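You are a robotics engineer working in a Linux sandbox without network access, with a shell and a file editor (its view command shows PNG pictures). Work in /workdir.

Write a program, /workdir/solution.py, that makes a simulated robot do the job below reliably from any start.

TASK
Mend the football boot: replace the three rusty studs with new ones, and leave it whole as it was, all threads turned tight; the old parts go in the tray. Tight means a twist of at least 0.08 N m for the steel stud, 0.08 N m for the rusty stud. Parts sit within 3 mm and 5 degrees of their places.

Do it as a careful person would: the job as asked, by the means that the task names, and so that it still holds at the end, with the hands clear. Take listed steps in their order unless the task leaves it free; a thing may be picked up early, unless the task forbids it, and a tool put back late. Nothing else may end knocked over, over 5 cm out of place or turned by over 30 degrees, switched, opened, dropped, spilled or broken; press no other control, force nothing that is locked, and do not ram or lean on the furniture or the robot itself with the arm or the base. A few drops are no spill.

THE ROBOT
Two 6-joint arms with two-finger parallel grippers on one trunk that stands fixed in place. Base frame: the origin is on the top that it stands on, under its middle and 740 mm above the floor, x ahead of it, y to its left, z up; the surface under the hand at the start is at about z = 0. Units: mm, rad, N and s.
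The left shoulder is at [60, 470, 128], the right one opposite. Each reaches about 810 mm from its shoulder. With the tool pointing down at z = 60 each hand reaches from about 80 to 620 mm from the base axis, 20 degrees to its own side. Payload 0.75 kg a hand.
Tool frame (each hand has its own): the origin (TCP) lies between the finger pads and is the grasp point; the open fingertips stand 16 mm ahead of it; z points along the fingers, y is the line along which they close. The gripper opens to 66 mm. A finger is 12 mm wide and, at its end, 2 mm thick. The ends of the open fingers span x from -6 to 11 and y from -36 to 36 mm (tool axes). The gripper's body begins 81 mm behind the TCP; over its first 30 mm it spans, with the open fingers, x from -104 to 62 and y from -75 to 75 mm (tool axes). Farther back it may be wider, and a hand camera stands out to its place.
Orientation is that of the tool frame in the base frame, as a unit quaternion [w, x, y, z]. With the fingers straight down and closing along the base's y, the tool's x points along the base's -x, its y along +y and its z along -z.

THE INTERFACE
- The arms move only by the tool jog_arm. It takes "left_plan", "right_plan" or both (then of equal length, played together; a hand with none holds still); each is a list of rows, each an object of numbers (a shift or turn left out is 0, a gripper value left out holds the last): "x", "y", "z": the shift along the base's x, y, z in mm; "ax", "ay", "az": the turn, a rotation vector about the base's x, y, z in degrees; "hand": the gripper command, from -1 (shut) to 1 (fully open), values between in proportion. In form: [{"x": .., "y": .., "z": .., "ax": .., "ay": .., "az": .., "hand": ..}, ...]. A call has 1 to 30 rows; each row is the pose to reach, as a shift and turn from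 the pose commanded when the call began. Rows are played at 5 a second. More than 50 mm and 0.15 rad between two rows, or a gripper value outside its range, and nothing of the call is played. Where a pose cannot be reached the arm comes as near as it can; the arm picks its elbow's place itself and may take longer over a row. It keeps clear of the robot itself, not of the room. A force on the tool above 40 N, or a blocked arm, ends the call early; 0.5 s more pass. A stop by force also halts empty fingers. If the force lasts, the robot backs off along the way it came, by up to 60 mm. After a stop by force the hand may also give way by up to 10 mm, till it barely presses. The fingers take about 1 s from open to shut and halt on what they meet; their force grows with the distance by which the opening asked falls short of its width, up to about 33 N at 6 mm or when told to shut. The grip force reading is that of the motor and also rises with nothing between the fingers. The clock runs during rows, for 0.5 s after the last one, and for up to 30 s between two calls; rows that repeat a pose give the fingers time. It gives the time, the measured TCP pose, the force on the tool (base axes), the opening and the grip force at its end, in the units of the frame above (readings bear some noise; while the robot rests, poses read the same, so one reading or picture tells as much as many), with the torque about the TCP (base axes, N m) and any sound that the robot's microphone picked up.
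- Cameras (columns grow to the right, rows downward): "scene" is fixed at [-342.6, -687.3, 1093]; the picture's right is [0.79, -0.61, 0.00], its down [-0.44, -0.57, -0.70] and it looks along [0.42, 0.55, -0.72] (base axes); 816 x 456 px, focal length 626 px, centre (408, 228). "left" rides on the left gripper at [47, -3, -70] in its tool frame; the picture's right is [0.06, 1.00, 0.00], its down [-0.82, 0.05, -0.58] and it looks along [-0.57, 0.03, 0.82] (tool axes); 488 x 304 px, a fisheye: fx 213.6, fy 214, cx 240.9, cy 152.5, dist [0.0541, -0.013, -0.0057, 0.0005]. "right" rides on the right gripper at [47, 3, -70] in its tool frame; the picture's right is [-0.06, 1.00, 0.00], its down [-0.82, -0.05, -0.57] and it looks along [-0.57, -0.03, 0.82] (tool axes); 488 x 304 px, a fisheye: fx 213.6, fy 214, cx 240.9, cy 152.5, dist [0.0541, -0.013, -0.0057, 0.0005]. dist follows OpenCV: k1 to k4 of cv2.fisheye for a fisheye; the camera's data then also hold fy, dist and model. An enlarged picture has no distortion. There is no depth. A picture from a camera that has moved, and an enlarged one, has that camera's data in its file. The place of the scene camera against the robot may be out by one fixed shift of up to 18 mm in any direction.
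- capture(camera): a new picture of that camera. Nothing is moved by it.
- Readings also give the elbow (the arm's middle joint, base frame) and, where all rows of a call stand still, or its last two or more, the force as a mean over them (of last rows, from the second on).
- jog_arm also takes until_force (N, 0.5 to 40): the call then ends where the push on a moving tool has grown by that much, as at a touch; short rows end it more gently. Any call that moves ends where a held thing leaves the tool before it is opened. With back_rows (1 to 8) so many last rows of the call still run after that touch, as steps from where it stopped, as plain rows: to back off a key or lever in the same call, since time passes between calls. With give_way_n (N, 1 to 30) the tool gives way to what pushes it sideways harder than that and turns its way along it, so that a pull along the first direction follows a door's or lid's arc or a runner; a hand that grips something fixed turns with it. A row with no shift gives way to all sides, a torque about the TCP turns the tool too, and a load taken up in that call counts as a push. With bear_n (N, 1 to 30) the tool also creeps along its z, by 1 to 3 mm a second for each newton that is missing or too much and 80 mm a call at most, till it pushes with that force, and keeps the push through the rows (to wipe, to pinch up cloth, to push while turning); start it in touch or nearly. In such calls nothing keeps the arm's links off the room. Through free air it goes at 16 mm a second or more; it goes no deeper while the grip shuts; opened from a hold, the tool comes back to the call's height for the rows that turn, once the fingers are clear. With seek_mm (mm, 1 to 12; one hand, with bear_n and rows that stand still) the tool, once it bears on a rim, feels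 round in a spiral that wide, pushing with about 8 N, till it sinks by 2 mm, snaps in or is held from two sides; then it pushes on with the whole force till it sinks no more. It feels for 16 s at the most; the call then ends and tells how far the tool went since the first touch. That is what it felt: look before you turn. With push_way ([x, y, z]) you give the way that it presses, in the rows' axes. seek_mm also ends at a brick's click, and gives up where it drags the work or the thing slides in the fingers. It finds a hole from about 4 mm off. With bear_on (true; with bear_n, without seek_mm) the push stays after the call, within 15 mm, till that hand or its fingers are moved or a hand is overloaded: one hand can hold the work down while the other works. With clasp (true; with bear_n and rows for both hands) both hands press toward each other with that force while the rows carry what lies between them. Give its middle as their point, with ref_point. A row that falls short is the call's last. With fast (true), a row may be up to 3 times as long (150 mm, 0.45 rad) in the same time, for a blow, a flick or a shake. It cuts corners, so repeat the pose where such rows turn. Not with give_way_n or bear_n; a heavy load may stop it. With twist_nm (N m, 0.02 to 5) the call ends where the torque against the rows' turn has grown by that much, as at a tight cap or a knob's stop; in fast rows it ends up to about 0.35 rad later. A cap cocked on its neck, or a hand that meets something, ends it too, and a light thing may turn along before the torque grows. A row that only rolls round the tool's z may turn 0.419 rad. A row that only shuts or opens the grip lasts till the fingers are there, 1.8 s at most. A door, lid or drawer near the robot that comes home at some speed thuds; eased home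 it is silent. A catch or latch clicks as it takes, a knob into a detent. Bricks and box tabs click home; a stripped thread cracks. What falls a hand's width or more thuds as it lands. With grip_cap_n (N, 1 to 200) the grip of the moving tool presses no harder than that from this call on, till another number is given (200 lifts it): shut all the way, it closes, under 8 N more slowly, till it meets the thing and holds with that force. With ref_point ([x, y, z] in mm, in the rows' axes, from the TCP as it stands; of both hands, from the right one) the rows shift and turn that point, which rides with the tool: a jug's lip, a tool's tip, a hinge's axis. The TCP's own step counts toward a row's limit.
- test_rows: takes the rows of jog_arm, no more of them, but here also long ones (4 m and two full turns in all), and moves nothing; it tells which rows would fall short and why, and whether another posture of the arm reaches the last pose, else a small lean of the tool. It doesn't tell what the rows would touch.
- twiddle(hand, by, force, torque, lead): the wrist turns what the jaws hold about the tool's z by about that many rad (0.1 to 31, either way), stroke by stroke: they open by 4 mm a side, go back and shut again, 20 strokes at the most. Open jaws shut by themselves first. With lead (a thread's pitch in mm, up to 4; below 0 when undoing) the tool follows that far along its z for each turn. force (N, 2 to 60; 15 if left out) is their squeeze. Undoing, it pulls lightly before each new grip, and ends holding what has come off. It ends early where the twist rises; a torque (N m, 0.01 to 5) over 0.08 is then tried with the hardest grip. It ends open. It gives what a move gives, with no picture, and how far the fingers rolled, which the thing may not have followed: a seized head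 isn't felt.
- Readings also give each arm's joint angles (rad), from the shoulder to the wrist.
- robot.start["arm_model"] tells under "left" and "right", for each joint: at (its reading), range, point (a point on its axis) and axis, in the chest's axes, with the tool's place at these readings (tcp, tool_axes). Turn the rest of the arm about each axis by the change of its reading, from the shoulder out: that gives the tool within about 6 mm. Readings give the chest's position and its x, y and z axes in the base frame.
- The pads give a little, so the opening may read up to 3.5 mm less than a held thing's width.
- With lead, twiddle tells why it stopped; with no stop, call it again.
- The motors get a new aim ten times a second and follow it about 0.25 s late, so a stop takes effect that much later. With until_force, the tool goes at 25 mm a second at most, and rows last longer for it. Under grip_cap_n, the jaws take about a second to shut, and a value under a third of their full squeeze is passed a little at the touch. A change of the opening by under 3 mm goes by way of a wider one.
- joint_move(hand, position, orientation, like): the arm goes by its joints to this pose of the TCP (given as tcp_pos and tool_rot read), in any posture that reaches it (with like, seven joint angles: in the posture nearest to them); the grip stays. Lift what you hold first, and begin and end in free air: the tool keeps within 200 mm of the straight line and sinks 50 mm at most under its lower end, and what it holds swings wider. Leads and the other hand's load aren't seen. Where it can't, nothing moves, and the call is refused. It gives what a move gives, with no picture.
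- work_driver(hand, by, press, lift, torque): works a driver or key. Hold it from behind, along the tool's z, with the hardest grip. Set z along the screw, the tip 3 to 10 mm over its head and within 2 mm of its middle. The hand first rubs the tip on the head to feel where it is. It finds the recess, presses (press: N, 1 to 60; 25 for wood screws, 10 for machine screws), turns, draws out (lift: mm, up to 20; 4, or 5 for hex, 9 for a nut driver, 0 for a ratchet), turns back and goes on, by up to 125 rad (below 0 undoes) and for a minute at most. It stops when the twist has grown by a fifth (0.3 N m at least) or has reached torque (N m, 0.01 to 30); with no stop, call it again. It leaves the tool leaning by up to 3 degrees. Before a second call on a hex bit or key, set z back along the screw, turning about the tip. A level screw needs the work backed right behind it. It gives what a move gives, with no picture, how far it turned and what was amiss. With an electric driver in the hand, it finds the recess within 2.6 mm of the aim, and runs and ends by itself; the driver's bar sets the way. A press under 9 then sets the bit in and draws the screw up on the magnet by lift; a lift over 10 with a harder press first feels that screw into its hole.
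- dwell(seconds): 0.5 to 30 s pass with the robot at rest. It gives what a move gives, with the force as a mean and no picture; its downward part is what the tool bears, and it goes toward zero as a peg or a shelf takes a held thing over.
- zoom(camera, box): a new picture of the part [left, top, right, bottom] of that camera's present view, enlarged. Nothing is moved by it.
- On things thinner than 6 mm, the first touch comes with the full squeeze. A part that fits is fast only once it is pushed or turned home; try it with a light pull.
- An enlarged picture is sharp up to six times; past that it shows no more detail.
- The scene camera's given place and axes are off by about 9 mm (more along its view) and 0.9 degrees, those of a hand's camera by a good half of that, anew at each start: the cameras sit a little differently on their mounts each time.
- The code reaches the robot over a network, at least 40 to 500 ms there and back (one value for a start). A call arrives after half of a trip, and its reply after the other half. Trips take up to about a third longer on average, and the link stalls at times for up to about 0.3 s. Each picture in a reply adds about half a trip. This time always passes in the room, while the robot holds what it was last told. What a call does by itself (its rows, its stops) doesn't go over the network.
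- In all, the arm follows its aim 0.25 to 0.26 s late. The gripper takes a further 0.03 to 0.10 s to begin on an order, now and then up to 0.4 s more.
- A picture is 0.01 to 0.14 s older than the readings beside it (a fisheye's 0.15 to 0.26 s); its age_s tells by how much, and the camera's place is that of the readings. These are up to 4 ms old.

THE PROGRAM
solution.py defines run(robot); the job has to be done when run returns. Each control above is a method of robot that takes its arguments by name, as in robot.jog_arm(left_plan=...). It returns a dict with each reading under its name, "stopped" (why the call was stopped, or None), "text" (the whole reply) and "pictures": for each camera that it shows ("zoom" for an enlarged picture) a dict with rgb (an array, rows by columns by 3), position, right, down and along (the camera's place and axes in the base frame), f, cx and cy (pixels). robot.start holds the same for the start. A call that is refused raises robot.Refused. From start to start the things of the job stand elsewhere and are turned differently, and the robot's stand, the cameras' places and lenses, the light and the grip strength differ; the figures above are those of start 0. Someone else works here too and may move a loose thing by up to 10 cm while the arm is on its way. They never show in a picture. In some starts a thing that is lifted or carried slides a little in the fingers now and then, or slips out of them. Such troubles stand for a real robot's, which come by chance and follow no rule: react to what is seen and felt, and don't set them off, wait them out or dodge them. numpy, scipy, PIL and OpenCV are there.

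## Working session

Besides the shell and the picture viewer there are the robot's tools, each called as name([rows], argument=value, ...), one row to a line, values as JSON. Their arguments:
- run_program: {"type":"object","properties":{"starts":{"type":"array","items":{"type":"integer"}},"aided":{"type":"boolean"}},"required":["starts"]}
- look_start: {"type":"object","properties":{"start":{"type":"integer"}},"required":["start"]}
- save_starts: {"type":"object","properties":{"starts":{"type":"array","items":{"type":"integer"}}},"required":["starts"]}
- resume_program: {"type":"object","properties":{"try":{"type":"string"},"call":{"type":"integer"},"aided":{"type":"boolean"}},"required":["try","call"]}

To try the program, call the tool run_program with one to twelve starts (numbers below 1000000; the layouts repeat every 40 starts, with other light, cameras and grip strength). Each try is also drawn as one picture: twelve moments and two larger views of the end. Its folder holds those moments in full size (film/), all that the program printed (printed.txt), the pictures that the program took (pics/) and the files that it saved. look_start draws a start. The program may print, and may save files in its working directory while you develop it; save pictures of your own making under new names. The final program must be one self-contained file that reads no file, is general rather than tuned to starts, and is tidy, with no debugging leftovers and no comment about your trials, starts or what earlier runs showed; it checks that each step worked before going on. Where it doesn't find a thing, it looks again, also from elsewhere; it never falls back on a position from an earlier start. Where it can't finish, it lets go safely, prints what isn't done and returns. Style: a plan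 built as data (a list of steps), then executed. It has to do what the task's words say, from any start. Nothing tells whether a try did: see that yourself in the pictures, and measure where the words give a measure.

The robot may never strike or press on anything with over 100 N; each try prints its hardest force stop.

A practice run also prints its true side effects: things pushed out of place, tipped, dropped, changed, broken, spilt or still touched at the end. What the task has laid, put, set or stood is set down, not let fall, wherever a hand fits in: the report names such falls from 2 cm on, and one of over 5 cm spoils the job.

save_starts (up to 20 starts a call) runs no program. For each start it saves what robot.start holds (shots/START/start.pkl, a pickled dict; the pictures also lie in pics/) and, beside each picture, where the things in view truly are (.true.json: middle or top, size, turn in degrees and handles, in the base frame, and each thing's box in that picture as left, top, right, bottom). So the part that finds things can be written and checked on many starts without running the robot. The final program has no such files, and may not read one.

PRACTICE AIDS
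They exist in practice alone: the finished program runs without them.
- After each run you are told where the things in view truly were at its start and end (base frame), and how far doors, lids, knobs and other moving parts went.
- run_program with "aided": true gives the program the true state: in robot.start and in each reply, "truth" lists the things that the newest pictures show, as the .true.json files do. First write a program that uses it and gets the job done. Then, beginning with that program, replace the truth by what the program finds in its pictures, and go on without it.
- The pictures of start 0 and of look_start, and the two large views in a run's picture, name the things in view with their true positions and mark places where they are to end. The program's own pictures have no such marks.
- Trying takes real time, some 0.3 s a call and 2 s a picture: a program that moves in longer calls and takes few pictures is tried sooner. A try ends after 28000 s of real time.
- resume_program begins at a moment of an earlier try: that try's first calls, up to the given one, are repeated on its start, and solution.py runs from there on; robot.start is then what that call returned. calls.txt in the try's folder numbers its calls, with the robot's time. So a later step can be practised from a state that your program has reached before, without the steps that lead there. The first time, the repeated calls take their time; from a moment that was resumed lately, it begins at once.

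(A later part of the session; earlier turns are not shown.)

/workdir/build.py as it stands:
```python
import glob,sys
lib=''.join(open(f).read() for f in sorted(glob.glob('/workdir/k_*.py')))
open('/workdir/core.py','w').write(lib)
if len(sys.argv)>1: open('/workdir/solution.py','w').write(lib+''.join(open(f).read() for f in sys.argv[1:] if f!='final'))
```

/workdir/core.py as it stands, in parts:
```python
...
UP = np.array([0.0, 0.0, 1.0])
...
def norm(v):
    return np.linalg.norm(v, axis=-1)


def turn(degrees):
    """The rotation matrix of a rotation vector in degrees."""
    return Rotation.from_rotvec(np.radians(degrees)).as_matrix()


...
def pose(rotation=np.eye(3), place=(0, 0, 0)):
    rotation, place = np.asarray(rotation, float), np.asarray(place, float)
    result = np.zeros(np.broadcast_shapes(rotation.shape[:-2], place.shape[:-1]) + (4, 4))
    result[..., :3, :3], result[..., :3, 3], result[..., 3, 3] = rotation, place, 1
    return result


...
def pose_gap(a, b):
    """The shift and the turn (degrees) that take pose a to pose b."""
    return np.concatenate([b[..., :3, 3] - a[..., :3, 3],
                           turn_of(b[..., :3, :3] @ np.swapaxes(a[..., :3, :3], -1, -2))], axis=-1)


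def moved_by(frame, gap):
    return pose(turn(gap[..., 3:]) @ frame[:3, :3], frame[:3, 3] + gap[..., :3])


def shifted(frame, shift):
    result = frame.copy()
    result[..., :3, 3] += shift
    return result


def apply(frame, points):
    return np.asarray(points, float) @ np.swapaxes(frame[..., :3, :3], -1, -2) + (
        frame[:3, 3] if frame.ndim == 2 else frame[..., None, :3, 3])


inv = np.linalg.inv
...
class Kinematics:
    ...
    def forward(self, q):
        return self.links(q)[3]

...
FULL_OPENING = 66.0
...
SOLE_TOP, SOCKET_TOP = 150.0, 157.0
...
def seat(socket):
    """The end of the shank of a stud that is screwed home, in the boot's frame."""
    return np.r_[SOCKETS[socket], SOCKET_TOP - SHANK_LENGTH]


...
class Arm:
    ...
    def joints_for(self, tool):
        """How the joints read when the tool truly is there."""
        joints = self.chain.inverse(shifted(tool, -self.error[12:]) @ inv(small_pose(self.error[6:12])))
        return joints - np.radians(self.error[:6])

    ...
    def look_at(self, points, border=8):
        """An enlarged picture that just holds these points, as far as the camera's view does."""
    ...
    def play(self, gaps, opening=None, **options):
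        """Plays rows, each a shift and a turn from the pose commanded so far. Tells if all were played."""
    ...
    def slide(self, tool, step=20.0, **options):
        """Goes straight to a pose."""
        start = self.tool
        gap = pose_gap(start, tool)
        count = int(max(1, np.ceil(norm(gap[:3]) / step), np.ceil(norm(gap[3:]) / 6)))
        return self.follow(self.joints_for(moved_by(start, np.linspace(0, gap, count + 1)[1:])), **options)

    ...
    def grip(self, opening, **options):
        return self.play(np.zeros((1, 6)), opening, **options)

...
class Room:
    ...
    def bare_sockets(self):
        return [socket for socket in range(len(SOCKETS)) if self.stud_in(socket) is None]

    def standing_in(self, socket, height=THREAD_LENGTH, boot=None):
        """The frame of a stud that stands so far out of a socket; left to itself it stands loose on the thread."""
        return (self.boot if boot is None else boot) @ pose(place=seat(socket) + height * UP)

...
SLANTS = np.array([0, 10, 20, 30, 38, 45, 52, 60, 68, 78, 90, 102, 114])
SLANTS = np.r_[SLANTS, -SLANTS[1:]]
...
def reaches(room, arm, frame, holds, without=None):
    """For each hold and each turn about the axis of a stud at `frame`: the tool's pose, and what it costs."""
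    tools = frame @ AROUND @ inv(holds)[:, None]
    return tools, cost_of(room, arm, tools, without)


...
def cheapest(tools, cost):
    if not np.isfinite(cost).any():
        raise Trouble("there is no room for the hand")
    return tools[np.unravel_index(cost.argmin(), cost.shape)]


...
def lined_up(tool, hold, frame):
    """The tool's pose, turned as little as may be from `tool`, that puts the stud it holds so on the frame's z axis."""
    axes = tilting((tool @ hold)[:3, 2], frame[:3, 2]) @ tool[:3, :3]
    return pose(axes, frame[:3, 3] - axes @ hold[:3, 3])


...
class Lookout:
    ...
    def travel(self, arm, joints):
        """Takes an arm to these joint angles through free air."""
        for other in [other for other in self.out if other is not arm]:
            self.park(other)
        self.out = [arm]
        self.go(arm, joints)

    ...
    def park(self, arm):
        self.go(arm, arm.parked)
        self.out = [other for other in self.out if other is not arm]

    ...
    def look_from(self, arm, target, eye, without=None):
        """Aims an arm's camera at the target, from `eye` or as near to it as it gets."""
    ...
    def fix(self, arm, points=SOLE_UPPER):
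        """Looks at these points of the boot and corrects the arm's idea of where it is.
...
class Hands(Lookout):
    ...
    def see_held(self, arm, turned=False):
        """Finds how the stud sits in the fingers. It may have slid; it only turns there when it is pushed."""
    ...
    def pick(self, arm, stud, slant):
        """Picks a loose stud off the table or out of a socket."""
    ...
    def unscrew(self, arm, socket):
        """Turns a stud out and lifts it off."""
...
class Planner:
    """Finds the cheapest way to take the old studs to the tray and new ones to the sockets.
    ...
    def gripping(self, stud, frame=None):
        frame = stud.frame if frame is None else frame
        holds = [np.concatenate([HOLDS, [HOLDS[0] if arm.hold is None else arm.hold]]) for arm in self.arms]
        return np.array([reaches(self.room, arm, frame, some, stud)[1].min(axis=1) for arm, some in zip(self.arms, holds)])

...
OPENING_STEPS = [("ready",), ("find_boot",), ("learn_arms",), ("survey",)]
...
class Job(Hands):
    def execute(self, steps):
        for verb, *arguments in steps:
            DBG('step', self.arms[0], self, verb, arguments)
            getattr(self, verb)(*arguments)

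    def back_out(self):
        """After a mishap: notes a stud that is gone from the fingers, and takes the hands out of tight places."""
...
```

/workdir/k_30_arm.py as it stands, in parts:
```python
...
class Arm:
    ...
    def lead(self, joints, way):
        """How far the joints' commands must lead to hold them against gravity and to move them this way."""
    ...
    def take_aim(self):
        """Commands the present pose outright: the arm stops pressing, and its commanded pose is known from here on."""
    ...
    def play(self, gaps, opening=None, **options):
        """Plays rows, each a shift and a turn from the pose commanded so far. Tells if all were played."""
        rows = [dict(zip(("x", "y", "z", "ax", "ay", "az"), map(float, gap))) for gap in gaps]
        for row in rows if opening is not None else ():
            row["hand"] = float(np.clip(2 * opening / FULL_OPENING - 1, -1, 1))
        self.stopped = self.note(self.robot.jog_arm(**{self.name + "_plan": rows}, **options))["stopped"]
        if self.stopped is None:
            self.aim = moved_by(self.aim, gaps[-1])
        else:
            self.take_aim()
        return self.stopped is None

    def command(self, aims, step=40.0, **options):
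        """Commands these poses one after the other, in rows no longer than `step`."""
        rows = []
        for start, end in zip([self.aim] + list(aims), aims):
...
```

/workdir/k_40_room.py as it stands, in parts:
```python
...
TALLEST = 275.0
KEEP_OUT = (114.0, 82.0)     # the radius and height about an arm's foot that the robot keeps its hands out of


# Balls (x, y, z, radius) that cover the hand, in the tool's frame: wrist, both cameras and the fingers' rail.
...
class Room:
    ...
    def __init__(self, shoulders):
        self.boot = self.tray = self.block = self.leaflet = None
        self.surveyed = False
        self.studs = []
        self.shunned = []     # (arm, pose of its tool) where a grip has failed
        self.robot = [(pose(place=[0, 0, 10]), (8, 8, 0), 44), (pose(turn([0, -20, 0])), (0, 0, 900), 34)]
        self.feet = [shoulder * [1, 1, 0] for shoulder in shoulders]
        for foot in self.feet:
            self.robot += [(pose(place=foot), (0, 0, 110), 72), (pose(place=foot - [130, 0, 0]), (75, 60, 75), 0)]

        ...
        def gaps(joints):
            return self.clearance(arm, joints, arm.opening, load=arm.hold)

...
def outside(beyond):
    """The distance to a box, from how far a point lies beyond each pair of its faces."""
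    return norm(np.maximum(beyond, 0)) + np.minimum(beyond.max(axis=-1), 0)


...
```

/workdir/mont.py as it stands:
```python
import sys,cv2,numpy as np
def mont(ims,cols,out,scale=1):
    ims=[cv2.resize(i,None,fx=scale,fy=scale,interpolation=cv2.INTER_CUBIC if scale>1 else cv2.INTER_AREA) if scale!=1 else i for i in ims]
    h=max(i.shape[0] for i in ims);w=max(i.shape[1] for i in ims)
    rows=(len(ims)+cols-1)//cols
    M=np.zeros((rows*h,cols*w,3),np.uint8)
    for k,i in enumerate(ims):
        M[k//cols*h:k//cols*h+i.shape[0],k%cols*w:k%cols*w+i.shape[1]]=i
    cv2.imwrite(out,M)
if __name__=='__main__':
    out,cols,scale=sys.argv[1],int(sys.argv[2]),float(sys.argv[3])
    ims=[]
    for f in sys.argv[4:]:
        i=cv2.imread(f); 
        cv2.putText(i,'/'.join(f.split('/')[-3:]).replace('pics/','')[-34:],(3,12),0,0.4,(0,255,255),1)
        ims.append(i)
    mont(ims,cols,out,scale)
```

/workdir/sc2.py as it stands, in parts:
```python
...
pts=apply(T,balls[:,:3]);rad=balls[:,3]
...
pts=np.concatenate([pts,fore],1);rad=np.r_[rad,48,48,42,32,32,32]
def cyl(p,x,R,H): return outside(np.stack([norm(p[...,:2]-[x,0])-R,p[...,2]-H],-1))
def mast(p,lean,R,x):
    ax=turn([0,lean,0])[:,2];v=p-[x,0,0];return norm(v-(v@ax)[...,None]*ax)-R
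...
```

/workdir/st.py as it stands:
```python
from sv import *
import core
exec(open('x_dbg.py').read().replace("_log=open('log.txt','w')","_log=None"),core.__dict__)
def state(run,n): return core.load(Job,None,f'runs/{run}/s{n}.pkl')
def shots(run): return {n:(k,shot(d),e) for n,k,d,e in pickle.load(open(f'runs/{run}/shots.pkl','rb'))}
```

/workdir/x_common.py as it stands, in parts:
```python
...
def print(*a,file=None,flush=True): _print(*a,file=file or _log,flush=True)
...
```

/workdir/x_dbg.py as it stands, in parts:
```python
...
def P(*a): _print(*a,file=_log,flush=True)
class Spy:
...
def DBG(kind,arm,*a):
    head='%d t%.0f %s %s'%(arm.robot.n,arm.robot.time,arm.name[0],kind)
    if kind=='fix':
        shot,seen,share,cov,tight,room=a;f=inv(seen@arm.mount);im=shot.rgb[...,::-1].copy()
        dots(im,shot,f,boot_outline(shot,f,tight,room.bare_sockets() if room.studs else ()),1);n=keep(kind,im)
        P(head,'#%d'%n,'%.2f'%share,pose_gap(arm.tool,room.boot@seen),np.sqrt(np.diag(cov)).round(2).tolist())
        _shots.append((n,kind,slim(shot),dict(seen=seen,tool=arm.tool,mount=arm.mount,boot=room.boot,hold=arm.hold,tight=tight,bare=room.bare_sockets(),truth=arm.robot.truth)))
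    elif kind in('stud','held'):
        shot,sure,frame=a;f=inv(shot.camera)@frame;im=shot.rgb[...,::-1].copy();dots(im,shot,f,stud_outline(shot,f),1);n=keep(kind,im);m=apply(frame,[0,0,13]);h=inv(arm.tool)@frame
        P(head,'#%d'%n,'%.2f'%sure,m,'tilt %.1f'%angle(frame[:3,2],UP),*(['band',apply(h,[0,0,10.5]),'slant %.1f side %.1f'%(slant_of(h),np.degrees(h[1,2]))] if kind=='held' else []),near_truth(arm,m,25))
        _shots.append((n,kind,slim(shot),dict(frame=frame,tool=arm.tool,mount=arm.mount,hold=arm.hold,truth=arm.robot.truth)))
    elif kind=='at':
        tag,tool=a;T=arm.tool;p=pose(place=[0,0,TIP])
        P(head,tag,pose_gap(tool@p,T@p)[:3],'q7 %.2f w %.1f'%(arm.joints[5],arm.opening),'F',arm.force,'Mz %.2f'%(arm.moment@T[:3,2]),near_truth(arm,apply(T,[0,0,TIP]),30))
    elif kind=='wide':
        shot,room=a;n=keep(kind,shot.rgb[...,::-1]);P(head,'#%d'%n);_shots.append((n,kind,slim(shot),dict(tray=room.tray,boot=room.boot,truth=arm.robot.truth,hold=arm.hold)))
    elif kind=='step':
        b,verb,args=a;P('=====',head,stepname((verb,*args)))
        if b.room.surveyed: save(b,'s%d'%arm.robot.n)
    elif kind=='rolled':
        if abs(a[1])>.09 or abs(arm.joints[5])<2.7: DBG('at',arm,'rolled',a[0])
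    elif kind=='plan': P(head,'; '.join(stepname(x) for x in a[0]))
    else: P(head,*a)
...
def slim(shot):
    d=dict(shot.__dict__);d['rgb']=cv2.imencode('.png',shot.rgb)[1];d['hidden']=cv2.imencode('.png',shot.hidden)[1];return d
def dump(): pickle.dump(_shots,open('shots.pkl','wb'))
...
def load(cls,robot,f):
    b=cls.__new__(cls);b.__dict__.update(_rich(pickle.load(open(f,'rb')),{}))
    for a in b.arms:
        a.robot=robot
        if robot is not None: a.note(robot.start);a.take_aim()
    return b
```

```bash
cd /workdir && cat > t12.py <<'E'
from sc2 import *
from scipy.optimize import least_squares
sub=np.r_[np.arange(0,len(rad))]
def g(x): return (np.minimum(cyl(pts,*x[:3]),mast(pts,*x[3:6]))-rad).min(1)
r=least_squares(lambda x:np.sqrt(np.logaddexp(0,g(x)*(2*y-1)/4)),[30,45,40,-20,19,36],max_nfev=25);d=g(r.x)
print(r.x,2*r.cost/len(y),np.percentile(d[y==1],[0,5,50,95,99,100]),np.percentile(d[y==0],[0,1,5,50]))
dd=np.minimum(cyl(pts,*r.x[:3]),mast(pts,*r.x[3:6]))-rad;k=dd.argmin(1)
B=np.vstack([balls,np.zeros((6,4))])
for i in np.flatnonzero(y==1)[np.argsort(-d[y==1])[:14]]: print(d[i].round(1),B[k[i]],pts[i,k[i]],T[i,:3,3])
print()
for i in np.flatnonzero(y==0)[np.argsort(d[y==0])[:6]]: print(d[i].round(1),B[k[i]],pts[i,k[i]],T[i,:3,3])
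E
time python3 t12.py
```

```text
2135 363
[ -0.7  51.6  50.4 -19.3  17.4  33. ] 0.2031045155387487 [-29.9 -13.3  -2.2   6.1  10.   18.7] [-20.3  -6.9   1.3  19.3]
18.7 [ -88.   10. -109.   18.] [ 28.2 -47.8  90.9] [  55.8 -175.8   40.2]
12.5 [ -88.   10. -109.   18.] [ 39.1 -25.6 105.1] [140.1 -97.4  39. ]
12.4 [ -8.2 -43.3  -3.    0.6] [ 12.5 -27.9  95. ] [ -9.4 -66.3  93.4]
10.9 [-1.8 34.4 16.   0. ] [  5.5 -39.9  61.3] [-13.6 -45.6  93.6]
9.4 [-10.2 -46.2  -9.    0.8] [ 21.9   0.4 115.1] [ 51.1 -12.8  79.3]
9.3 [ 52.   0. -78.  13.] [ 22.3 -31.8 102.6] [ 88.3 -80.8  57.5]
9.0 [-15.3 -53.2 -24.    1.2] [-19.2 -26.2 122.5] [-48.6 -26.4  69.7]
8.3 [ -88.  -10. -109.   18.] [-21.5 -42.9 130.1] [ -42.3 -140.5   31.3]
8.3 [ -88.  -10. -109.   18.] [-40.8   6.3 341.1] [ 90.7  47.2 313.8]
8.3 [ -88.   10. -109.   18.] [-26.1 -43.5 154.7] [ -45.3 -133.9   49. ]
7.3 [-24.  -60.  -48.    1.9] [-23.4  -2.6 241. ] [-27.6 -51.9 177.6]
7.3 [ -88.  -10. -109.   18.] [-98.3  39.6 422.7] [-43.5 112.7 316. ]
7.3 [ -88.   10. -109.   18.] [-31.2  17.5 301. ] [ 21.5  81.1 187.5]
7.0 [ -88.  -10. -109.   18.] [ -9.4 -42.3 127.6] [  60.9 -111.    27.3]

-20.3 [0. 0. 0. 0.] [ -7.6 -39.5 181.7] [ 118.6 -116.6   47.5]
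-15.9 [0. 0. 0. 0.] [  7.9  14.1 215. ] [144.5  -1.   70.1]
-14.7 [0. 0. 0. 0.] [ -8.  -26.6 247.6] [  91.1 -113.5   97.6]
-14.7 [0. 0. 0. 0.] [-12.2  22.  267.1] [ 97.2  49.2 102.2]
-14.0 [0. 0. 0. 0.] [-23.1  38.7 262.5] [75.6 77.4 93.3]
-13.9 [0. 0. 0. 0.] [-53.8 -51.2 266. ] [ -75.  -101.6   73.9]
real	0m8.589s
user	0m9.444s
sys	0m1.095s
```

```bash
cd /workdir && python3 - <<'E'
import re
s=open('k_40_room.py').read()
s=s.replace('''KEEP_OUT = (114.0, 82.0)     # the radius and height about an arm's foot that the robot keeps its hands out of

''','''
# What the robot keeps its hands out of: the radius and height about an arm's foot and about the trunk, and its mast.
ARM_FOOT, TRUNK = (114.0, 82.0), ((58.0, 58.0), (42.0, 135.0))
MAST = (pose(turn([0, -19.3, 0]), [33, 0, 0]), (0, 0, 900), 28)
''')
s=s.replace('''        self.robot = [(pose(place=[0, 0, 10]), (8, 8, 0), 44), (pose(turn([0, -20, 0])), (0, 0, 900), 34)]
        self.feet = [shoulder * [1, 1, 0] for shoulder in shoulders]
        for foot in self.feet:
            self.robot +=''','''        self.robot, self.cylinders = [MAST], [(np.zeros(3), size) for size in TRUNK]
        for foot in np.multiply(shoulders, [1, 1, 0]):
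            self.cylinders.append((foot, ARM_FOOT))
            self.robot +=''')
s=s.replace('''        for foot in self.feet:
            nearest = np.minimum(nearest, outside(np.c_[norm(flat[:, :2] - foot[:2]), flat[:, 2]] - KEEP_OUT))''','''        for foot, size in self.cylinders:
            nearest = np.minimum(nearest, outside(np.c_[norm(flat[:, :2] - foot[:2]), flat[:, 2]] - size))''')
open('k_40_room.py','w').write(s)
s=open('k_30_arm.py').read()
s=s.replace('''        if self.stopped is None:
            self.aim = moved_by(self.aim, gaps[-1])
        else:
            self.take_aim()
''','''        self.aim = moved_by(self.aim, gaps[-1])
        lag = pose_gap(self.chain.forward(self.joints + self.lead(self.joints, 0)), self.aim)
        if self.stopped is None and (norm(lag[:3]) > 22 or norm(lag[3:]) > 12):
            self.stopped = "it fell short"
        DBG('lag', self, lag)
        if self.stopped is not None:
            self.take_aim()
''')
open('k_30_arm.py','w').write(s)
s=open('x_dbg.py').read()
s=s.replace("    elif kind=='plan':","    elif kind=='lag':\n        if not arm.stopped and (norm(a[0][:3])>14 or norm(a[0][3:])>6) or arm.stopped=='it fell short': P(head,a[0],arm.stopped)\n    elif kind=='plan':")
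open('x_dbg.py','w').write(s)
E
python3 build.py; ls runs/033_start36/d | head -30 | tr '\n' ' '; cd runs/033_start36/d; python3 ../../../mont.py /workdir/v/a.png 4 0.75 001_fix.jpg 004_fix.jpg 0{11,12,13}_*.jpg 060_wide.jpg 061_wide.jpg 087_fix.jpg
```

```text
001_fix.jpg 002_fix.jpg 003_fix.jpg 004_fix.jpg 005_fix.jpg 006_fix.jpg 007_fix.jpg 008_fix.jpg 009_wide.jpg 010_stud.jpg 011_wide.jpg 012_wide.jpg 013_stud.jpg 014_stud.jpg 015_stud.jpg 016_wide.jpg 017_wide.jpg 018_stud.jpg 019_stud.jpg 020_wide.jpg 021_wide.jpg 022_stud.jpg 023_fix.jpg 024_held.jpg 025_wide.jpg 026_held.jpg 027_wide.jpg 028_wide.jpg 029_stud.jpg 030_fix.jpg 
```

View /workdir/v/a.png

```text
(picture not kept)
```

```bash
cd /workdir && grep -n "MAST\|cylinders\|ARM_FOOT" k_40_room.py && grep -n "fell short" k_30_arm.py x_dbg.py && cat x_6.py && ls runs | tail -3
```

```text
15:ARM_FOOT, TRUNK = (114.0, 82.0), ((58.0, 58.0), (42.0, 135.0))
16:MAST = (pose(turn([0, -19.3, 0]), [33, 0, 0]), (0, 0, 900), 28)
70:        self.robot, self.cylinders = [MAST], [(np.zeros(3), size) for size in TRUNK]
72:            self.cylinders.append((foot, ARM_FOOT))
126:        for foot, size in self.cylinders:
k_30_arm.py:136:            self.stopped = "it fell short"
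x_dbg.py:47:        if not arm.stopped and (norm(a[0][:3])>14 or norm(a[0][3:])>6) or arm.stopped=='it fell short': P(head,a[0],arm.stopped)
def run(robot):
    robot=Spy(robot)
    try:
        b=load(Job,robot,'/workdir/runs/026_start0/s236.pkl');room=b.room;arm=b.arms[0];socket=5
        tool = cheapest(*reaches(room, arm, room.standing_in(socket), arm.hold[None]))
        b.travel(arm, arm.joints_for(shifted(tool, HOVER * UP)))
        for off in [(0,0),(1.5,0),(0,2.5),(3.5,0),(0,-4),(-5,0),(4,4),(0,7),(0,0)]:
            P('OFFSET',off)
            for height in (12,4):
                b.see_held(arm);boot=b.socket_fix(arm,socket)
                tool = lined_up(arm.tool, arm.hold, shifted(room.standing_in(socket, THREAD_LENGTH + height, boot),[*off,0]))
                arm.slide(tool, 10)
            arm.settle(tool, 0.8, point=arm.hold[:3, 3])
            arm.slide(shifted(tool, -7 * UP), 3)
            DBG('at', arm, 'pressed', shifted(tool, -4 * UP))
            P('yield',b.yields(arm))
            arm.take_aim()
            DBG('at', arm, 'relaxed', shifted(tool, -4 * UP))
            arm.slide(shifted(arm.tool, 12 * UP), 4)
    except Exception: P(traceback.format_exc())
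    dump()
033_start32
033_start36
034_start36
```

```bash
cd /workdir
cat > x_9.py <<'E'
def run(robot):
    robot=Spy(robot);out=[]
    try:
        b=Job(robot);b.execute(OPENING_STEPS);room=b.room;rng=np.random.default_rng(int(room.boot[0,3]*1000))
        def truth(): return [t for t in robot.capture(camera='scene')['truth'] if 'stud' in t['name']]
        def drop(arm,place,h):
            stud=arm.stud;tool=cheapest(*reaches(room,arm,shifted(place,25*UP),arm.hold[None]))
            b.travel(arm,arm.joints_for(shifted(tool,20*UP)))
            b.see_held(arm);boot=b.fix(arm)[1]
            if boot is not None: place=boot@inv(room.boot)@place
            tool=lined_up(arm.tool,arm.hold,shifted(place,h*UP));arm.slide(tool,10)
            arm.grip(26);arm.grip(26);arm.stud=arm.hold=None;arm.slide(shifted(arm.tool,40*UP),10);b.park(arm)
            P('DROP',stud.rusty,place[:3,3],h,[(t['name'][0],t['centre'],t['tilt']) for t in truth() if not(t['centre'][2]==164 and t['tilt']==0)])
        def views():
            mid=apply(room.boot,[0,0,SOLE_TOP])
            for arm,x,y in ((b.arms[0],-20,-70),(b.arms[0],60,20),(b.arms[1],-30,90)):
                if not b.look_from(arm,mid,np.r_[mid[:2]+[x,y],385]): continue
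                arm.grip(FULL_OPENING);shot,boot=b.fix(arm)
                if shot is None: P('nofix');continue
                T=[t for t in robot.truth if 'stud' in t['name']]
                near=[]
                for p in [np.array(t['centre'],float)+off for t in T if t['centre'][2]>140 and not(t['centre'][2]==164 and t['tilt']==0)]+[apply(boot,seat(k)+[0,0,13]) for k in room.bare_sockets()]:
                    near.append((p,slim(arm.look_at(p+30*np.vstack([np.eye(3),-np.eye(3)]),0))))
                out.append(dict(shot=slim(shot),boot=boot,bare=room.bare_sockets(),truth=T,near=near,tint=arm.table_tint,off=off))
        h=max((t['centre'] for t in truth() if 'rusty' in t['name']),key=lambda c:c[1]);off=room.boot[:3,3]-[h[0]-21,h[1]-95,0];P('off',off)
        pl=Planner(room,b.arms);k=2;arm=b.arms[int(pl.turning[k].argmin())]
        b.unscrew(arm,k);drop(arm,room.standing_in(k),rng.choice([5,14,30]))
        for stud in [s for s in room.studs if s.socket is None]:
            try:
                c=pl.gripping(stud)[:,:-1]+pl.costs[2][:,:-1];r,col=np.unravel_index(c.argmin(),c.shape)
                if c.min()>9: continue
                b.pick(b.arms[r],stud,SLANTS[col])
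                xy=[(0,-68),(0,45),(0,-5),(0,-115),(-5,65)][rng.integers(5)]
                drop(b.arms[r],room.boot@pose(place=[*xy,150]),rng.choice([3,8,20,40]))
            except Trouble as t: P('TROUBLE',t);b.back_out()
        views()
    except Exception: P(traceback.format_exc());_print('CRASH')
    pickle.dump(out,open('out.pkl','wb'))
E
python3 build.py x_dbg.py x_9.py
```

```text
(no output)
```

run_program(starts=[40,44,45,48,49,54,56,58], aided=true)

```text
start 40: the program ran to its end; ended at 328 s after 204 calls; force stops 0; side effects: none; picture: runs/035_start40/film.png
truly, at the start (base frame, mm): steel stud middle [169.0, 110.0, 164.0], turned -90.0 degrees; steel stud middle [245.0, -118.0, 13.0], turned 5.0 degrees; steel stud middle [97.0, -140.0, 13.0], turned -70.0 degrees; steel stud middle [218.0, -25.0, 164.0], turned -90.0 degrees; steel stud middle [168.0, -80.0, 164.0], turned -90.0 degrees; steel stud middle [266.0, -153.0, 13.0], turned -178.0 degrees; rusty stud middle [211.0, 110.0, 164.0], turned -90.0 degrees; rusty stud middle [163.0, -25.0, 164.0], turned -90.0 degrees; rusty stud middle [217.0, -80.0, 164.0], turned -90.0 degrees; scrap tray top [240.0, 240.0, 4.0], turned 160.0 degrees; tray middle [240.0, 240.0, 14.0], turned 160.0 degrees; leaflet middle [430.0, -102.0, 133.0], turned -83.0 degrees
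truly, at the end (base frame, mm): steel stud middle [169.0, 110.0, 164.0], turned -90.0 degrees; steel stud middle [188.0, -86.0, 159.0], turned 178.0 degrees; steel stud middle [185.0, -60.0, 161.0], turned -98.0 degrees; steel stud middle [218.0, -25.0, 164.0], turned -90.0 degrees; steel stud middle [168.0, -80.0, 164.0], turned -90.0 degrees; steel stud middle [176.0, 16.0, 160.0], turned -98.0 degrees; rusty stud middle [211.0, 110.0, 164.0], turned -90.0 degrees; rusty stud middle [163.0, -25.0, 169.0], turned 28.0 degrees; rusty stud middle [217.0, -80.0, 164.0], turned -90.0 degrees; scrap tray top [240.0, 240.0, 4.0], turned 160.0 degrees; tray middle [240.0, 240.0, 14.0], turned 160.0 degrees; leaflet middle [430.0, -102.0, 133.0], turned -83.0 degrees

start 44: the program ran to its end; ended at 303 s after 166 calls; force stops 0; side effects: none; picture: runs/035_start44/film.png
truly, at the start (base frame, mm): steel stud middle [169.0, 110.0, 164.0], turned -90.0 degrees; steel stud middle [89.0, -241.0, 13.0], turned -81.0 degrees; steel stud middle [290.0, -162.0, 13.0], turned 42.0 degrees; steel stud middle [218.0, -25.0, 164.0], turned -90.0 degrees; steel stud middle [168.0, -80.0, 164.0], turned -90.0 degrees; steel stud middle [98.0, -86.0, 13.0], turned -125.0 degrees; rusty stud middle [211.0, 110.0, 164.0], turned -90.0 degrees; rusty stud middle [163.0, -25.0, 164.0], turned -90.0 degrees; rusty stud middle [217.0, -80.0, 164.0], turned -90.0 degrees; scrap tray top [233.0, 302.0, 4.0], turned -73.0 degrees; leaflet middle [479.0, -218.0, 133.0], turned -97.0 degrees; tray middle [233.0, 302.0, 14.0], turned -73.0 degrees
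truly, at the end (base frame, mm): steel stud middle [169.0, 110.0, 164.0], turned -90.0 degrees; steel stud middle [74.0, -227.0, 10.0], turned -161.0 degrees; steel stud middle [189.0, 9.0, 163.0], turned 59.0 degrees; steel stud middle [218.0, -25.0, 164.0], turned -90.0 degrees; steel stud middle [168.0, -80.0, 164.0], turned -90.0 degrees; steel stud middle [98.0, -86.0, 13.0], turned -125.0 degrees; rusty stud middle [211.0, 110.0, 164.0], turned -90.0 degrees; rusty stud middle [163.0, -25.0, 169.0], turned 23.0 degrees; rusty stud middle [217.0, -80.0, 164.0], turned -90.0 degrees; scrap tray top [233.0, 302.0, 4.0], turned -73.0 degrees; leaflet middle [479.0, -218.0, 133.0], turned -97.0 degrees; tray middle [233.0, 302.0, 14.0], turned -73.0 degrees

start 45: the program ran to its end; ended at 233 s after 140 calls; force stops 0; side effects: none; picture: runs/035_start45/film.png
truly, at the start (base frame, mm): steel stud middle [269.0, 60.0, 164.0], turned -90.0 degrees; steel stud middle [416.0, -74.0, 13.0], turned 47.0 degrees; steel stud middle [297.0, -436.0, 13.0], turned 72.0 degrees; steel stud middle [318.0, -75.0, 164.0], turned -90.0 degrees; steel stud middle [268.0, -130.0, 164.0], turned -90.0 degrees; steel stud middle [407.0, -385.0, 10.0], turned -126.0 degrees; rusty stud middle [311.0, 60.0, 164.0], turned -90.0 degrees; rusty stud middle [263.0, -75.0, 164.0], turned -90.0 degrees; rusty stud middle [317.0, -130.0, 164.0], turned -90.0 degrees; scrap tray top [213.0, 212.0, 4.0], turned -87.0 degrees; leaflet middle [557.0, -253.0, 133.0], turned -92.0 degrees; tray middle [213.0, 212.0, 14.0], turned -87.0 degrees
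truly, at the end (base frame, mm): steel stud middle [417.0, -76.0, 13.0], turned 55.0 degrees; steel stud middle [297.0, -436.0, 13.0], turned 72.0 degrees; steel stud middle [318.0, -75.0, 164.0], turned -90.0 degrees; steel stud middle [268.0, -130.0, 164.0], turned -90.0 degrees; steel stud middle [407.0, -385.0, 10.0], turned -126.0 degrees; rusty stud middle [311.0, 60.0, 164.0], turned -90.0 degrees; rusty stud middle [263.0, -75.0, 169.0], turned 36.0 degrees; rusty stud middle [317.0, -130.0, 164.0], turned -90.0 degrees; scrap tray top [213.0, 212.0, 4.0], turned -87.0 degrees; tray middle [213.0, 212.0, 14.0], turned -87.0 degrees; leaflet middle [557.0, -253.0, 133.0], turned -92.0 degrees

start 48: the program ran to its end; ended at 355 s after 198 calls; force stops 0; side effects: none; picture: runs/035_start48/film.png
truly, at the start (base frame, mm): steel stud middle [219.0, 210.0, 164.0], turned -90.0 degrees; steel stud middle [317.0, 103.0, 13.0], turned 21.0 degrees; steel stud middle [133.0, -248.0, 13.0], turned 133.0 degrees; steel stud middle [268.0, 75.0, 164.0], turned -90.0 degrees; steel stud middle [218.0, 20.0, 164.0], turned -90.0 degrees; steel stud middle [185.0, -53.0, 13.0], turned -9.0 degrees; rusty stud middle [261.0, 210.0, 164.0], turned -90.0 degrees; rusty stud middle [213.0, 75.0, 164.0], turned -90.0 degrees; rusty stud middle [267.0, 20.0, 164.0], turned -90.0 degrees; scrap tray top [239.0, 364.0, 4.0], turned -79.0 degrees; tray middle [239.0, 364.0, 14.0], turned -79.0 degrees; leaflet middle [509.0, -180.0, 133.0], turned -100.0 degrees
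truly, at the end (base frame, mm): steel stud middle [219.0, 210.0, 164.0], turned -90.0 degrees; steel stud middle [246.0, 44.0, 161.0], turned 84.0 degrees; steel stud middle [333.0, -77.0, 10.0], turned 152.0 degrees; steel stud middle [268.0, 75.0, 164.0], turned -90.0 degrees; steel stud middle [218.0, 20.0, 164.0], turned -90.0 degrees; steel stud middle [238.0, 34.0, 10.0], turned 90.0 degrees; rusty stud middle [261.0, 210.0, 164.0], turned -90.0 degrees; rusty stud middle [213.0, 75.0, 169.0], turned 41.0 degrees; rusty stud middle [267.0, 20.0, 164.0], turned -90.0 degrees; scrap tray top [239.0, 364.0, 4.0], turned -79.0 degrees; tray middle [239.0, 364.0, 14.0], turned -79.0 degrees; leaflet middle [509.0, -180.0, 133.0], turned -100.0 degrees

start 49: the program ran to its end; ended at 276 s after 166 calls; force stops 0; side effects: none; picture: runs/035_start49/film.png
truly, at the start (base frame, mm): steel stud middle [219.0, 60.0, 164.0], turned -90.0 degrees; steel stud middle [115.0, -173.0, 13.0], turned -90.0 degrees; steel stud middle [357.0, -82.0, 13.0], turned -142.0 degrees; steel stud middle [268.0, -75.0, 164.0], turned -90.0 degrees; steel stud middle [218.0, -130.0, 164.0], turned -90.0 degrees; steel stud middle [201.0, -165.0, 13.0], turned -178.0 degrees; rusty stud middle [261.0, 60.0, 164.0], turned -90.0 degrees; rusty stud middle [213.0, -75.0, 164.0], turned -90.0 degrees; rusty stud middle [267.0, -130.0, 164.0], turned -90.0 degrees; scrap tray top [205.0, 170.0, 4.0], turned 37.0 degrees; tray middle [205.0, 170.0, 14.0], turned 37.0 degrees; leaflet middle [478.0, -400.0, 133.0], turned -82.0 degrees
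truly, at the end (base frame, mm): steel stud middle [219.0, 60.0, 164.0], turned -90.0 degrees; steel stud middle [115.0, -173.0, 13.0], turned -90.0 degrees; steel stud middle [347.0, -66.0, 10.0], turned -159.0 degrees; steel stud middle [268.0, -75.0, 164.0], turned -90.0 degrees; steel stud middle [218.0, -130.0, 164.0], turned -90.0 degrees; steel stud middle [187.0, -218.0, 10.0], turned 147.0 degrees; rusty stud middle [261.0, 60.0, 164.0], turned -90.0 degrees; rusty stud middle [213.0, -75.0, 169.0], turned 42.0 degrees; rusty stud middle [267.0, -130.0, 164.0], turned -90.0 degrees; scrap tray top [205.0, 170.0, 4.0], turned 37.0 degrees; leaflet middle [478.0, -400.0, 133.0], turned -82.0 degrees; tray middle [205.0, 170.0, 14.0], turned 37.0 degrees

start 54: the program ran to its end; ended at 293 s after 180 calls; force stops 0; side effects: none; picture: runs/035_start54/film.png
truly, at the start (base frame, mm): steel stud middle [269.0, 110.0, 164.0], turned -90.0 degrees; steel stud middle [374.0, -123.0, 13.0], turned 40.0 degrees; steel stud middle [216.0, -297.0, 13.0], turned 65.0 degrees; steel stud middle [318.0, -25.0, 164.0], turned -90.0 degrees; steel stud middle [268.0, -80.0, 164.0], turned -90.0 degrees; steel stud middle [200.0, -173.0, 13.0], turned -168.0 degrees; rusty stud middle [311.0, 110.0, 164.0], turned -90.0 degrees; rusty stud middle [263.0, -25.0, 164.0], turned -90.0 degrees; rusty stud middle [317.0, -80.0, 164.0], turned -90.0 degrees; scrap tray top [208.0, 275.0, 4.0], turned -121.0 degrees; tray middle [208.0, 275.0, 14.0], turned -121.0 degrees; leaflet middle [554.0, -313.0, 133.0], turned -85.0 degrees
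truly, at the end (base frame, mm): steel stud middle [269.0, 110.0, 164.0], turned -90.0 degrees; steel stud middle [355.0, -119.0, 10.0], turned 83.0 degrees; steel stud middle [177.0, -259.0, 10.0], turned 145.0 degrees; steel stud middle [318.0, -25.0, 164.0], turned -90.0 degrees; steel stud middle [268.0, -80.0, 164.0], turned -90.0 degrees; steel stud middle [286.0, -63.0, 161.0], turned 173.0 degrees; rusty stud middle [311.0, 110.0, 164.0], turned -90.0 degrees; rusty stud middle [263.0, -25.0, 169.0], turned 39.0 degrees; rusty stud middle [317.0, -80.0, 164.0], turned -90.0 degrees; scrap tray top [208.0, 275.0, 4.0], turned -121.0 degrees; tray middle [208.0, 275.0, 14.0], turned -121.0 degrees; leaflet middle [554.0, -313.0, 133.0], turned -85.0 degrees

start 56: the program ran to its end; ended at 274 s after 170 calls; force stops 0; side effects: none; picture: runs/035_start56/film.png
truly, at the start (base frame, mm): steel stud middle [219.0, 160.0, 164.0], turned -90.0 degrees; steel stud middle [151.0, -305.0, 13.0], turned -116.0 degrees; steel stud middle [171.0, -265.0, 13.0], turned -37.0 degrees; steel stud middle [268.0, 25.0, 164.0], turned -90.0 degrees; steel stud middle [218.0, -30.0, 164.0], turned -90.0 degrees; steel stud middle [347.0, -108.0, 13.0], turned -70.0 degrees; rusty stud middle [261.0, 160.0, 164.0], turned -90.0 degrees; rusty stud middle [213.0, 25.0, 164.0], turned -90.0 degrees; rusty stud middle [267.0, -30.0, 164.0], turned -90.0 degrees; scrap tray top [230.0, 341.0, 4.0], turned -113.0 degrees; tray middle [230.0, 341.0, 14.0], turned -113.0 degrees; leaflet middle [508.0, -213.0, 133.0], turned -81.0 degrees
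truly, at the end (base frame, mm): steel stud middle [219.0, 160.0, 164.0], turned -90.0 degrees; steel stud middle [150.0, -305.0, 13.0], turned -117.0 degrees; steel stud middle [244.0, 6.0, 161.0], turned -17.0 degrees; steel stud middle [268.0, 25.0, 164.0], turned -90.0 degrees; steel stud middle [218.0, -30.0, 164.0], turned -90.0 degrees; steel stud middle [347.0, -108.0, 13.0], turned -70.0 degrees; rusty stud middle [261.0, 160.0, 164.0], turned -90.0 degrees; rusty stud middle [213.0, 25.0, 169.0], turned 35.0 degrees; rusty stud middle [267.0, -30.0, 164.0], turned -90.0 degrees; scrap tray top [230.0, 341.0, 4.0], turned -113.0 degrees; tray middle [230.0, 341.0, 14.0], turned -113.0 degrees; leaflet middle [508.0, -213.0, 133.0], turned -81.0 degrees

start 58: the program ran to its end; ended at 346 s after 194 calls; force stops 0; side effects: none; picture: runs/035_start58/film.png
truly, at the start (base frame, mm): steel stud middle [269.0, 10.0, 164.0], turned -90.0 degrees; steel stud middle [228.0, -363.0, 13.0], turned -16.0 degrees; steel stud middle [219.0, -15.0, 13.0], turned 41.0 degrees; steel stud middle [318.0, -125.0, 164.0], turned -90.0 degrees; steel stud middle [268.0, -180.0, 164.0], turned -90.0 degrees; steel stud middle [170.0, -225.0, 13.0], turned -167.0 degrees; rusty stud middle [311.0, 10.0, 164.0], turned -90.0 degrees; rusty stud middle [263.0, -125.0, 164.0], turned -90.0 degrees; rusty stud middle [317.0, -180.0, 164.0], turned -90.0 degrees; scrap tray top [357.0, 159.0, 4.0], turned -64.0 degrees; leaflet middle [530.0, -321.0, 133.0], turned -104.0 degrees; tray middle [357.0, 159.0, 14.0], turned -64.0 degrees
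truly, at the end (base frame, mm): steel stud middle [269.0, 10.0, 164.0], turned -90.0 degrees; steel stud middle [289.0, -92.0, 163.0], turned -5.0 degrees; steel stud middle [314.0, -22.0, 160.0], turned 63.0 degrees; steel stud middle [318.0, -125.0, 164.0], turned -90.0 degrees; steel stud middle [268.0, -180.0, 164.0], turned -90.0 degrees; steel stud middle [285.0, -20.0, 163.0], turned -136.0 degrees; rusty stud middle [311.0, 10.0, 164.0], turned -90.0 degrees; rusty stud middle [263.0, -125.0, 169.0], turned 35.0 degrees; rusty stud middle [317.0, -180.0, 164.0], turned -90.0 degrees; scrap tray top [357.0, 159.0, 4.0], turned -64.0 degrees; tray middle [357.0, 159.0, 14.0], turned -64.0 degrees; leaflet middle [530.0, -321.0, 133.0], turned -104.0 degrees
```

```bash
cd /workdir && for s in 40 44 45 48 49 54 56 58; do echo "## $s"; grep -e DROP -e TROUBLE -e '   !' -e ' lag ' -e nofix -e Error runs/035_start$s/log.txt | cut -c1-200; done; cat sv.py | head -20; python3 - <<'E'
from st import *
from mont import mont
ims=[]
for s in (40,44,48,54,56,58):
    o=pickle.load(open(f'runs/035_start{s}/out.pkl','rb'))
    ims+=[cv2.imdecode(v['shot']['rgb'],1)[...,::-1] for v in o[:2]]
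mont(ims,4,'v/a.png',0.75)
E
```

```text
## 40
   ! 58 capture  ['taken']
   ! 115 capture  ['taken']
DROP True [165.3 -25.8 156.1] 14 [('s', [245.0, -118.0, 13.0], 0), ('s', [97.0, -140.0, 13.0], 0), ('s', [266.0, -153.0, 13.0], 0), ('r', [163.0, -25.0, 169.0], 0)]
   ! 138 capture  ['taken']
DROP False [ 192.9 -100.6  150.2] 20 [('s', [188.0, -86.0, 159.0], 110), ('s', [97.0, -140.0, 13.0], 0), ('s', [266.0, -153.0, 13.0], 0), ('r', [163.0, -25.0, 169.0], 0)]
   ! 157 capture  ['taken']
DROP False [191.9   9.3 150.2] 40 [('s', [188.0, -86.0, 159.0], 110), ('s', [97.0, -140.0, 13.0], 0), ('s', [176.0, 16.0, 160.0], 90), ('r', [163.0, -25.0, 169.0], 0)]
   ! 179 capture  ['taken']
DROP False [192.5 -53.7 150.3] 3 [('s', [188.0, -86.0, 159.0], 110), ('s', [185.0, -60.0, 161.0], 38), ('s', [176.0, 16.0, 160.0], 90), ('r', [163.0, -25.0, 169.0], 0)]
## 44
   ! 52 capture  ['taken']
   ! 107 capture  ['taken']
DROP True [159.4 -26.1 156.1] 5 [('s', [89.0, -241.0, 13.0], 0), ('s', [290.0, -162.0, 13.0], 0), ('s', [98.0, -86.0, 13.0], 0), ('r', [163.0, -25.0, 169.0], 0)]
   ! 127 capture  ['taken']
DROP False [186.7   8.7 150. ] 3 [('s', [89.0, -241.0, 13.0], 0), ('s', [189.0, 9.0, 163.0], 0), ('s', [98.0, -86.0, 13.0], 0), ('r', [163.0, -25.0, 169.0], 0)]
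TROUBLE there is no room for the hand
TROUBLE a stud is not where it was
## 45
   ! 50 capture  ['taken']
   ! 97 capture  ['taken']
DROP True [259.5 -75.  155.9] 30 [('s', [416.0, -74.0, 13.0], 0), ('s', [297.0, -436.0, 13.0], 0), ('s', [407.0, -385.0, 10.0], 114), ('r', [263.0, -75.0, 169.0], 0)]
TROUBLE there is no room for the hand
TROUBLE a stud is not where it was
## 48
   ! 53 capture  ['taken']
   ! 105 capture  ['taken']
DROP True [208.   73.2 156. ] 14 [('s', [317.0, 103.0, 13.0], 0), ('s', [133.0, -248.0, 13.0], 0), ('s', [185.0, -53.0, 13.0], 0), ('r', [213.0, 75.0, 169.0], 0)]
   ! 127 capture  ['taken']
DROP False [234.9  45.3 150.7] 3 [('s', [240.0, 48.0, 163.0], 1), ('s', [133.0, -248.0, 13.0], 0), ('s', [185.0, -53.0, 13.0], 0), ('r', [213.0, 75.0, 169.0], 0)]
   ! 150 jog_arm  ['heard: thud']
   ! 154 capture  ['taken']
DROP False [234.3  -2.  149.7] 40 [('s', [240.0, 48.0, 163.0], 1), ('s', [133.0, -248.0, 13.0], 0), ('s', [238.0, 34.0, 10.0], 90), ('r', [213.0, 75.0, 169.0], 0)]
   ! 174 jog_arm  ['heard: thud']
   ! 177 capture  ['taken']
DROP False [234.7  45.  150. ] 40 [('s', [246.0, 44.0, 161.0], 37), ('s', [333.0, -77.0, 10.0], 114), ('s', [238.0, 34.0, 10.0], 90), ('r', [213.0, 75.0, 169.0], 0)]
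## 49
   ! 51 capture  ['taken']
   ! 106 capture  ['taken']
DROP True [214.8 -74.1 156.2] 30 [('s', [115.0, -173.0, 13.0], 0), ('s', [357.0, -82.0, 13.0], 0), ('s', [201.0, -165.0, 13.0], 0), ('r', [213.0, -75.0, 169.0], 0)]
TROUBLE there is no room for the hand
TROUBLE a stud is not where it was
   ! 145 jog_arm  ['heard: thud']
   ! 148 capture  ['taken']
DROP False [ 241.4 -148.9  149.7] 8 [('s', [115.0, -173.0, 13.0], 0), ('s', [347.0, -66.0, 10.0], 90), ('s', [187.0, -218.0, 10.0], 114), ('r', [213.0, -75.0, 169.0], 0)]
## 54
   ! 54 capture  ['taken']
   ! 107 capture  ['taken']
DROP True [250.4 -24.2 156.4] 5 [('s', [374.0, -123.0, 13.0], 0), ('s', [216.0, -297.0, 13.0], 0), ('s', [200.0, -173.0, 13.0], 0), ('r', [263.0, -25.0, 169.0], 0)]
TROUBLE there is no room for the hand
   ! 144 capture  ['taken']
DROP False [277.5 -52.1 150.2] 8 [('s', [355.0, -119.0, 10.0], 90), ('s', [216.0, -297.0, 13.0], 0), ('s', [286.0, -63.0, 161.0], 37), ('r', [263.0, -25.0, 169.0], 0)]
TROUBLE there is no room for the hand
   ! 162 jog_arm  ['heard: thud, thud']
## 56
   ! 55 capture  ['taken']
   ! 114 capture  ['taken']
DROP True [214.6  20.4 156.2] 14 [('s', [151.0, -305.0, 13.0], 0), ('s', [171.0, -265.0, 13.0], 0), ('s', [347.0, -108.0, 13.0], 0), ('r', [213.0, 25.0, 169.0], 0)]
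   ! 133 capture  ['taken']
DROP False [241.6  -7.5 149.9] 20 [('s', [151.0, -305.0, 13.0], 0), ('s', [244.0, 6.0, 161.0], 37), ('s', [347.0, -108.0, 13.0], 0), ('r', [213.0, 25.0, 169.0], 0)]
TROUBLE there is no room for the hand
TROUBLE a stud is not where it was
## 58
   ! 54 capture  ['taken']
   ! 102 capture  ['taken']
DROP True [ 266.1 -121.9  155.9] 14 [('s', [228.0, -363.0, 13.0], 0), ('s', [219.0, -15.0, 13.0], 0), ('s', [170.0, -225.0, 13.0], 0), ('r', [263.0, -125.0, 169.0], 0)]
   ! 124 capture  ['taken']
DROP False [287.7 -16.8 149.7] 40 [('s', [228.0, -363.0, 13.0], 0), ('s', [314.0, -22.0, 160.0], 114), ('s', [170.0, -225.0, 13.0], 0), ('r', [263.0, -125.0, 169.0], 0)]
   ! 147 capture  ['taken']
DROP False [292.7 -86.9 150. ] 20 [('s', [289.0, -92.0, 163.0], 0), ('s', [314.0, -22.0, 160.0], 114), ('s', [170.0, -225.0, 13.0], 0), ('r', [263.0, -125.0, 169.0], 0)]
   ! 167 capture  ['taken']
DROP False [287.6 -16.5 149.6] 40 [('s', [289.0, -92.0, 163.0], 0), ('s', [314.0, -22.0, 160.0], 114), ('s', [285.0, -20.0, 163.0], 0), ('r', [263.0, -125.0, 169.0], 0)]
import pickle,glob,numpy as np,cv2,re
from core import *
from mont import mont
np.set_printoptions(precision=2,suppress=True,linewidth=200)
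def shot(d):
    s=Shot.__new__(Shot);s.__dict__.update(d)
    if s.rgb.ndim<3: s.rgb=cv2.imdecode(s.rgb,1);s.hidden=cv2.imdecode(s.hidden,0)
    return s
def data(pat='runs/02[12]_start*'):
    D={}
    for d in sorted(glob.glob(pat)):
        try: out,boot,arms=pickle.load(open(d+'/out.pkl','rb'))
        except Exception as e: continue
        D[int(d.split('start')[1])]=dict(boot=boot,arms=arms,wide=[(shot(o[2]),o[3],o[1]) for o in out if o[0]=='wide'],near=[(shot(o[2]),o[3]) for o in out if o[0]=='near'])
    return D
def draw_stud(im,sh,F,k=1,org=(0,0),col=(0,255,255)):
    for pts,_,_ in stud_outline(sh,inv(sh.camera)@F):
        for p in (sh.project(apply(F,pts))-org)*k: cv2.circle(im,(int(p[0]),int(p[1])),0,col,-1)
def crop(sh,c,mm=25,size=150):
    p=sh.project(np.array(c,float));r=mm*sh.focal[0]/apply(inv(sh.camera),c)[2];k=size/2/r;org=p-r
```

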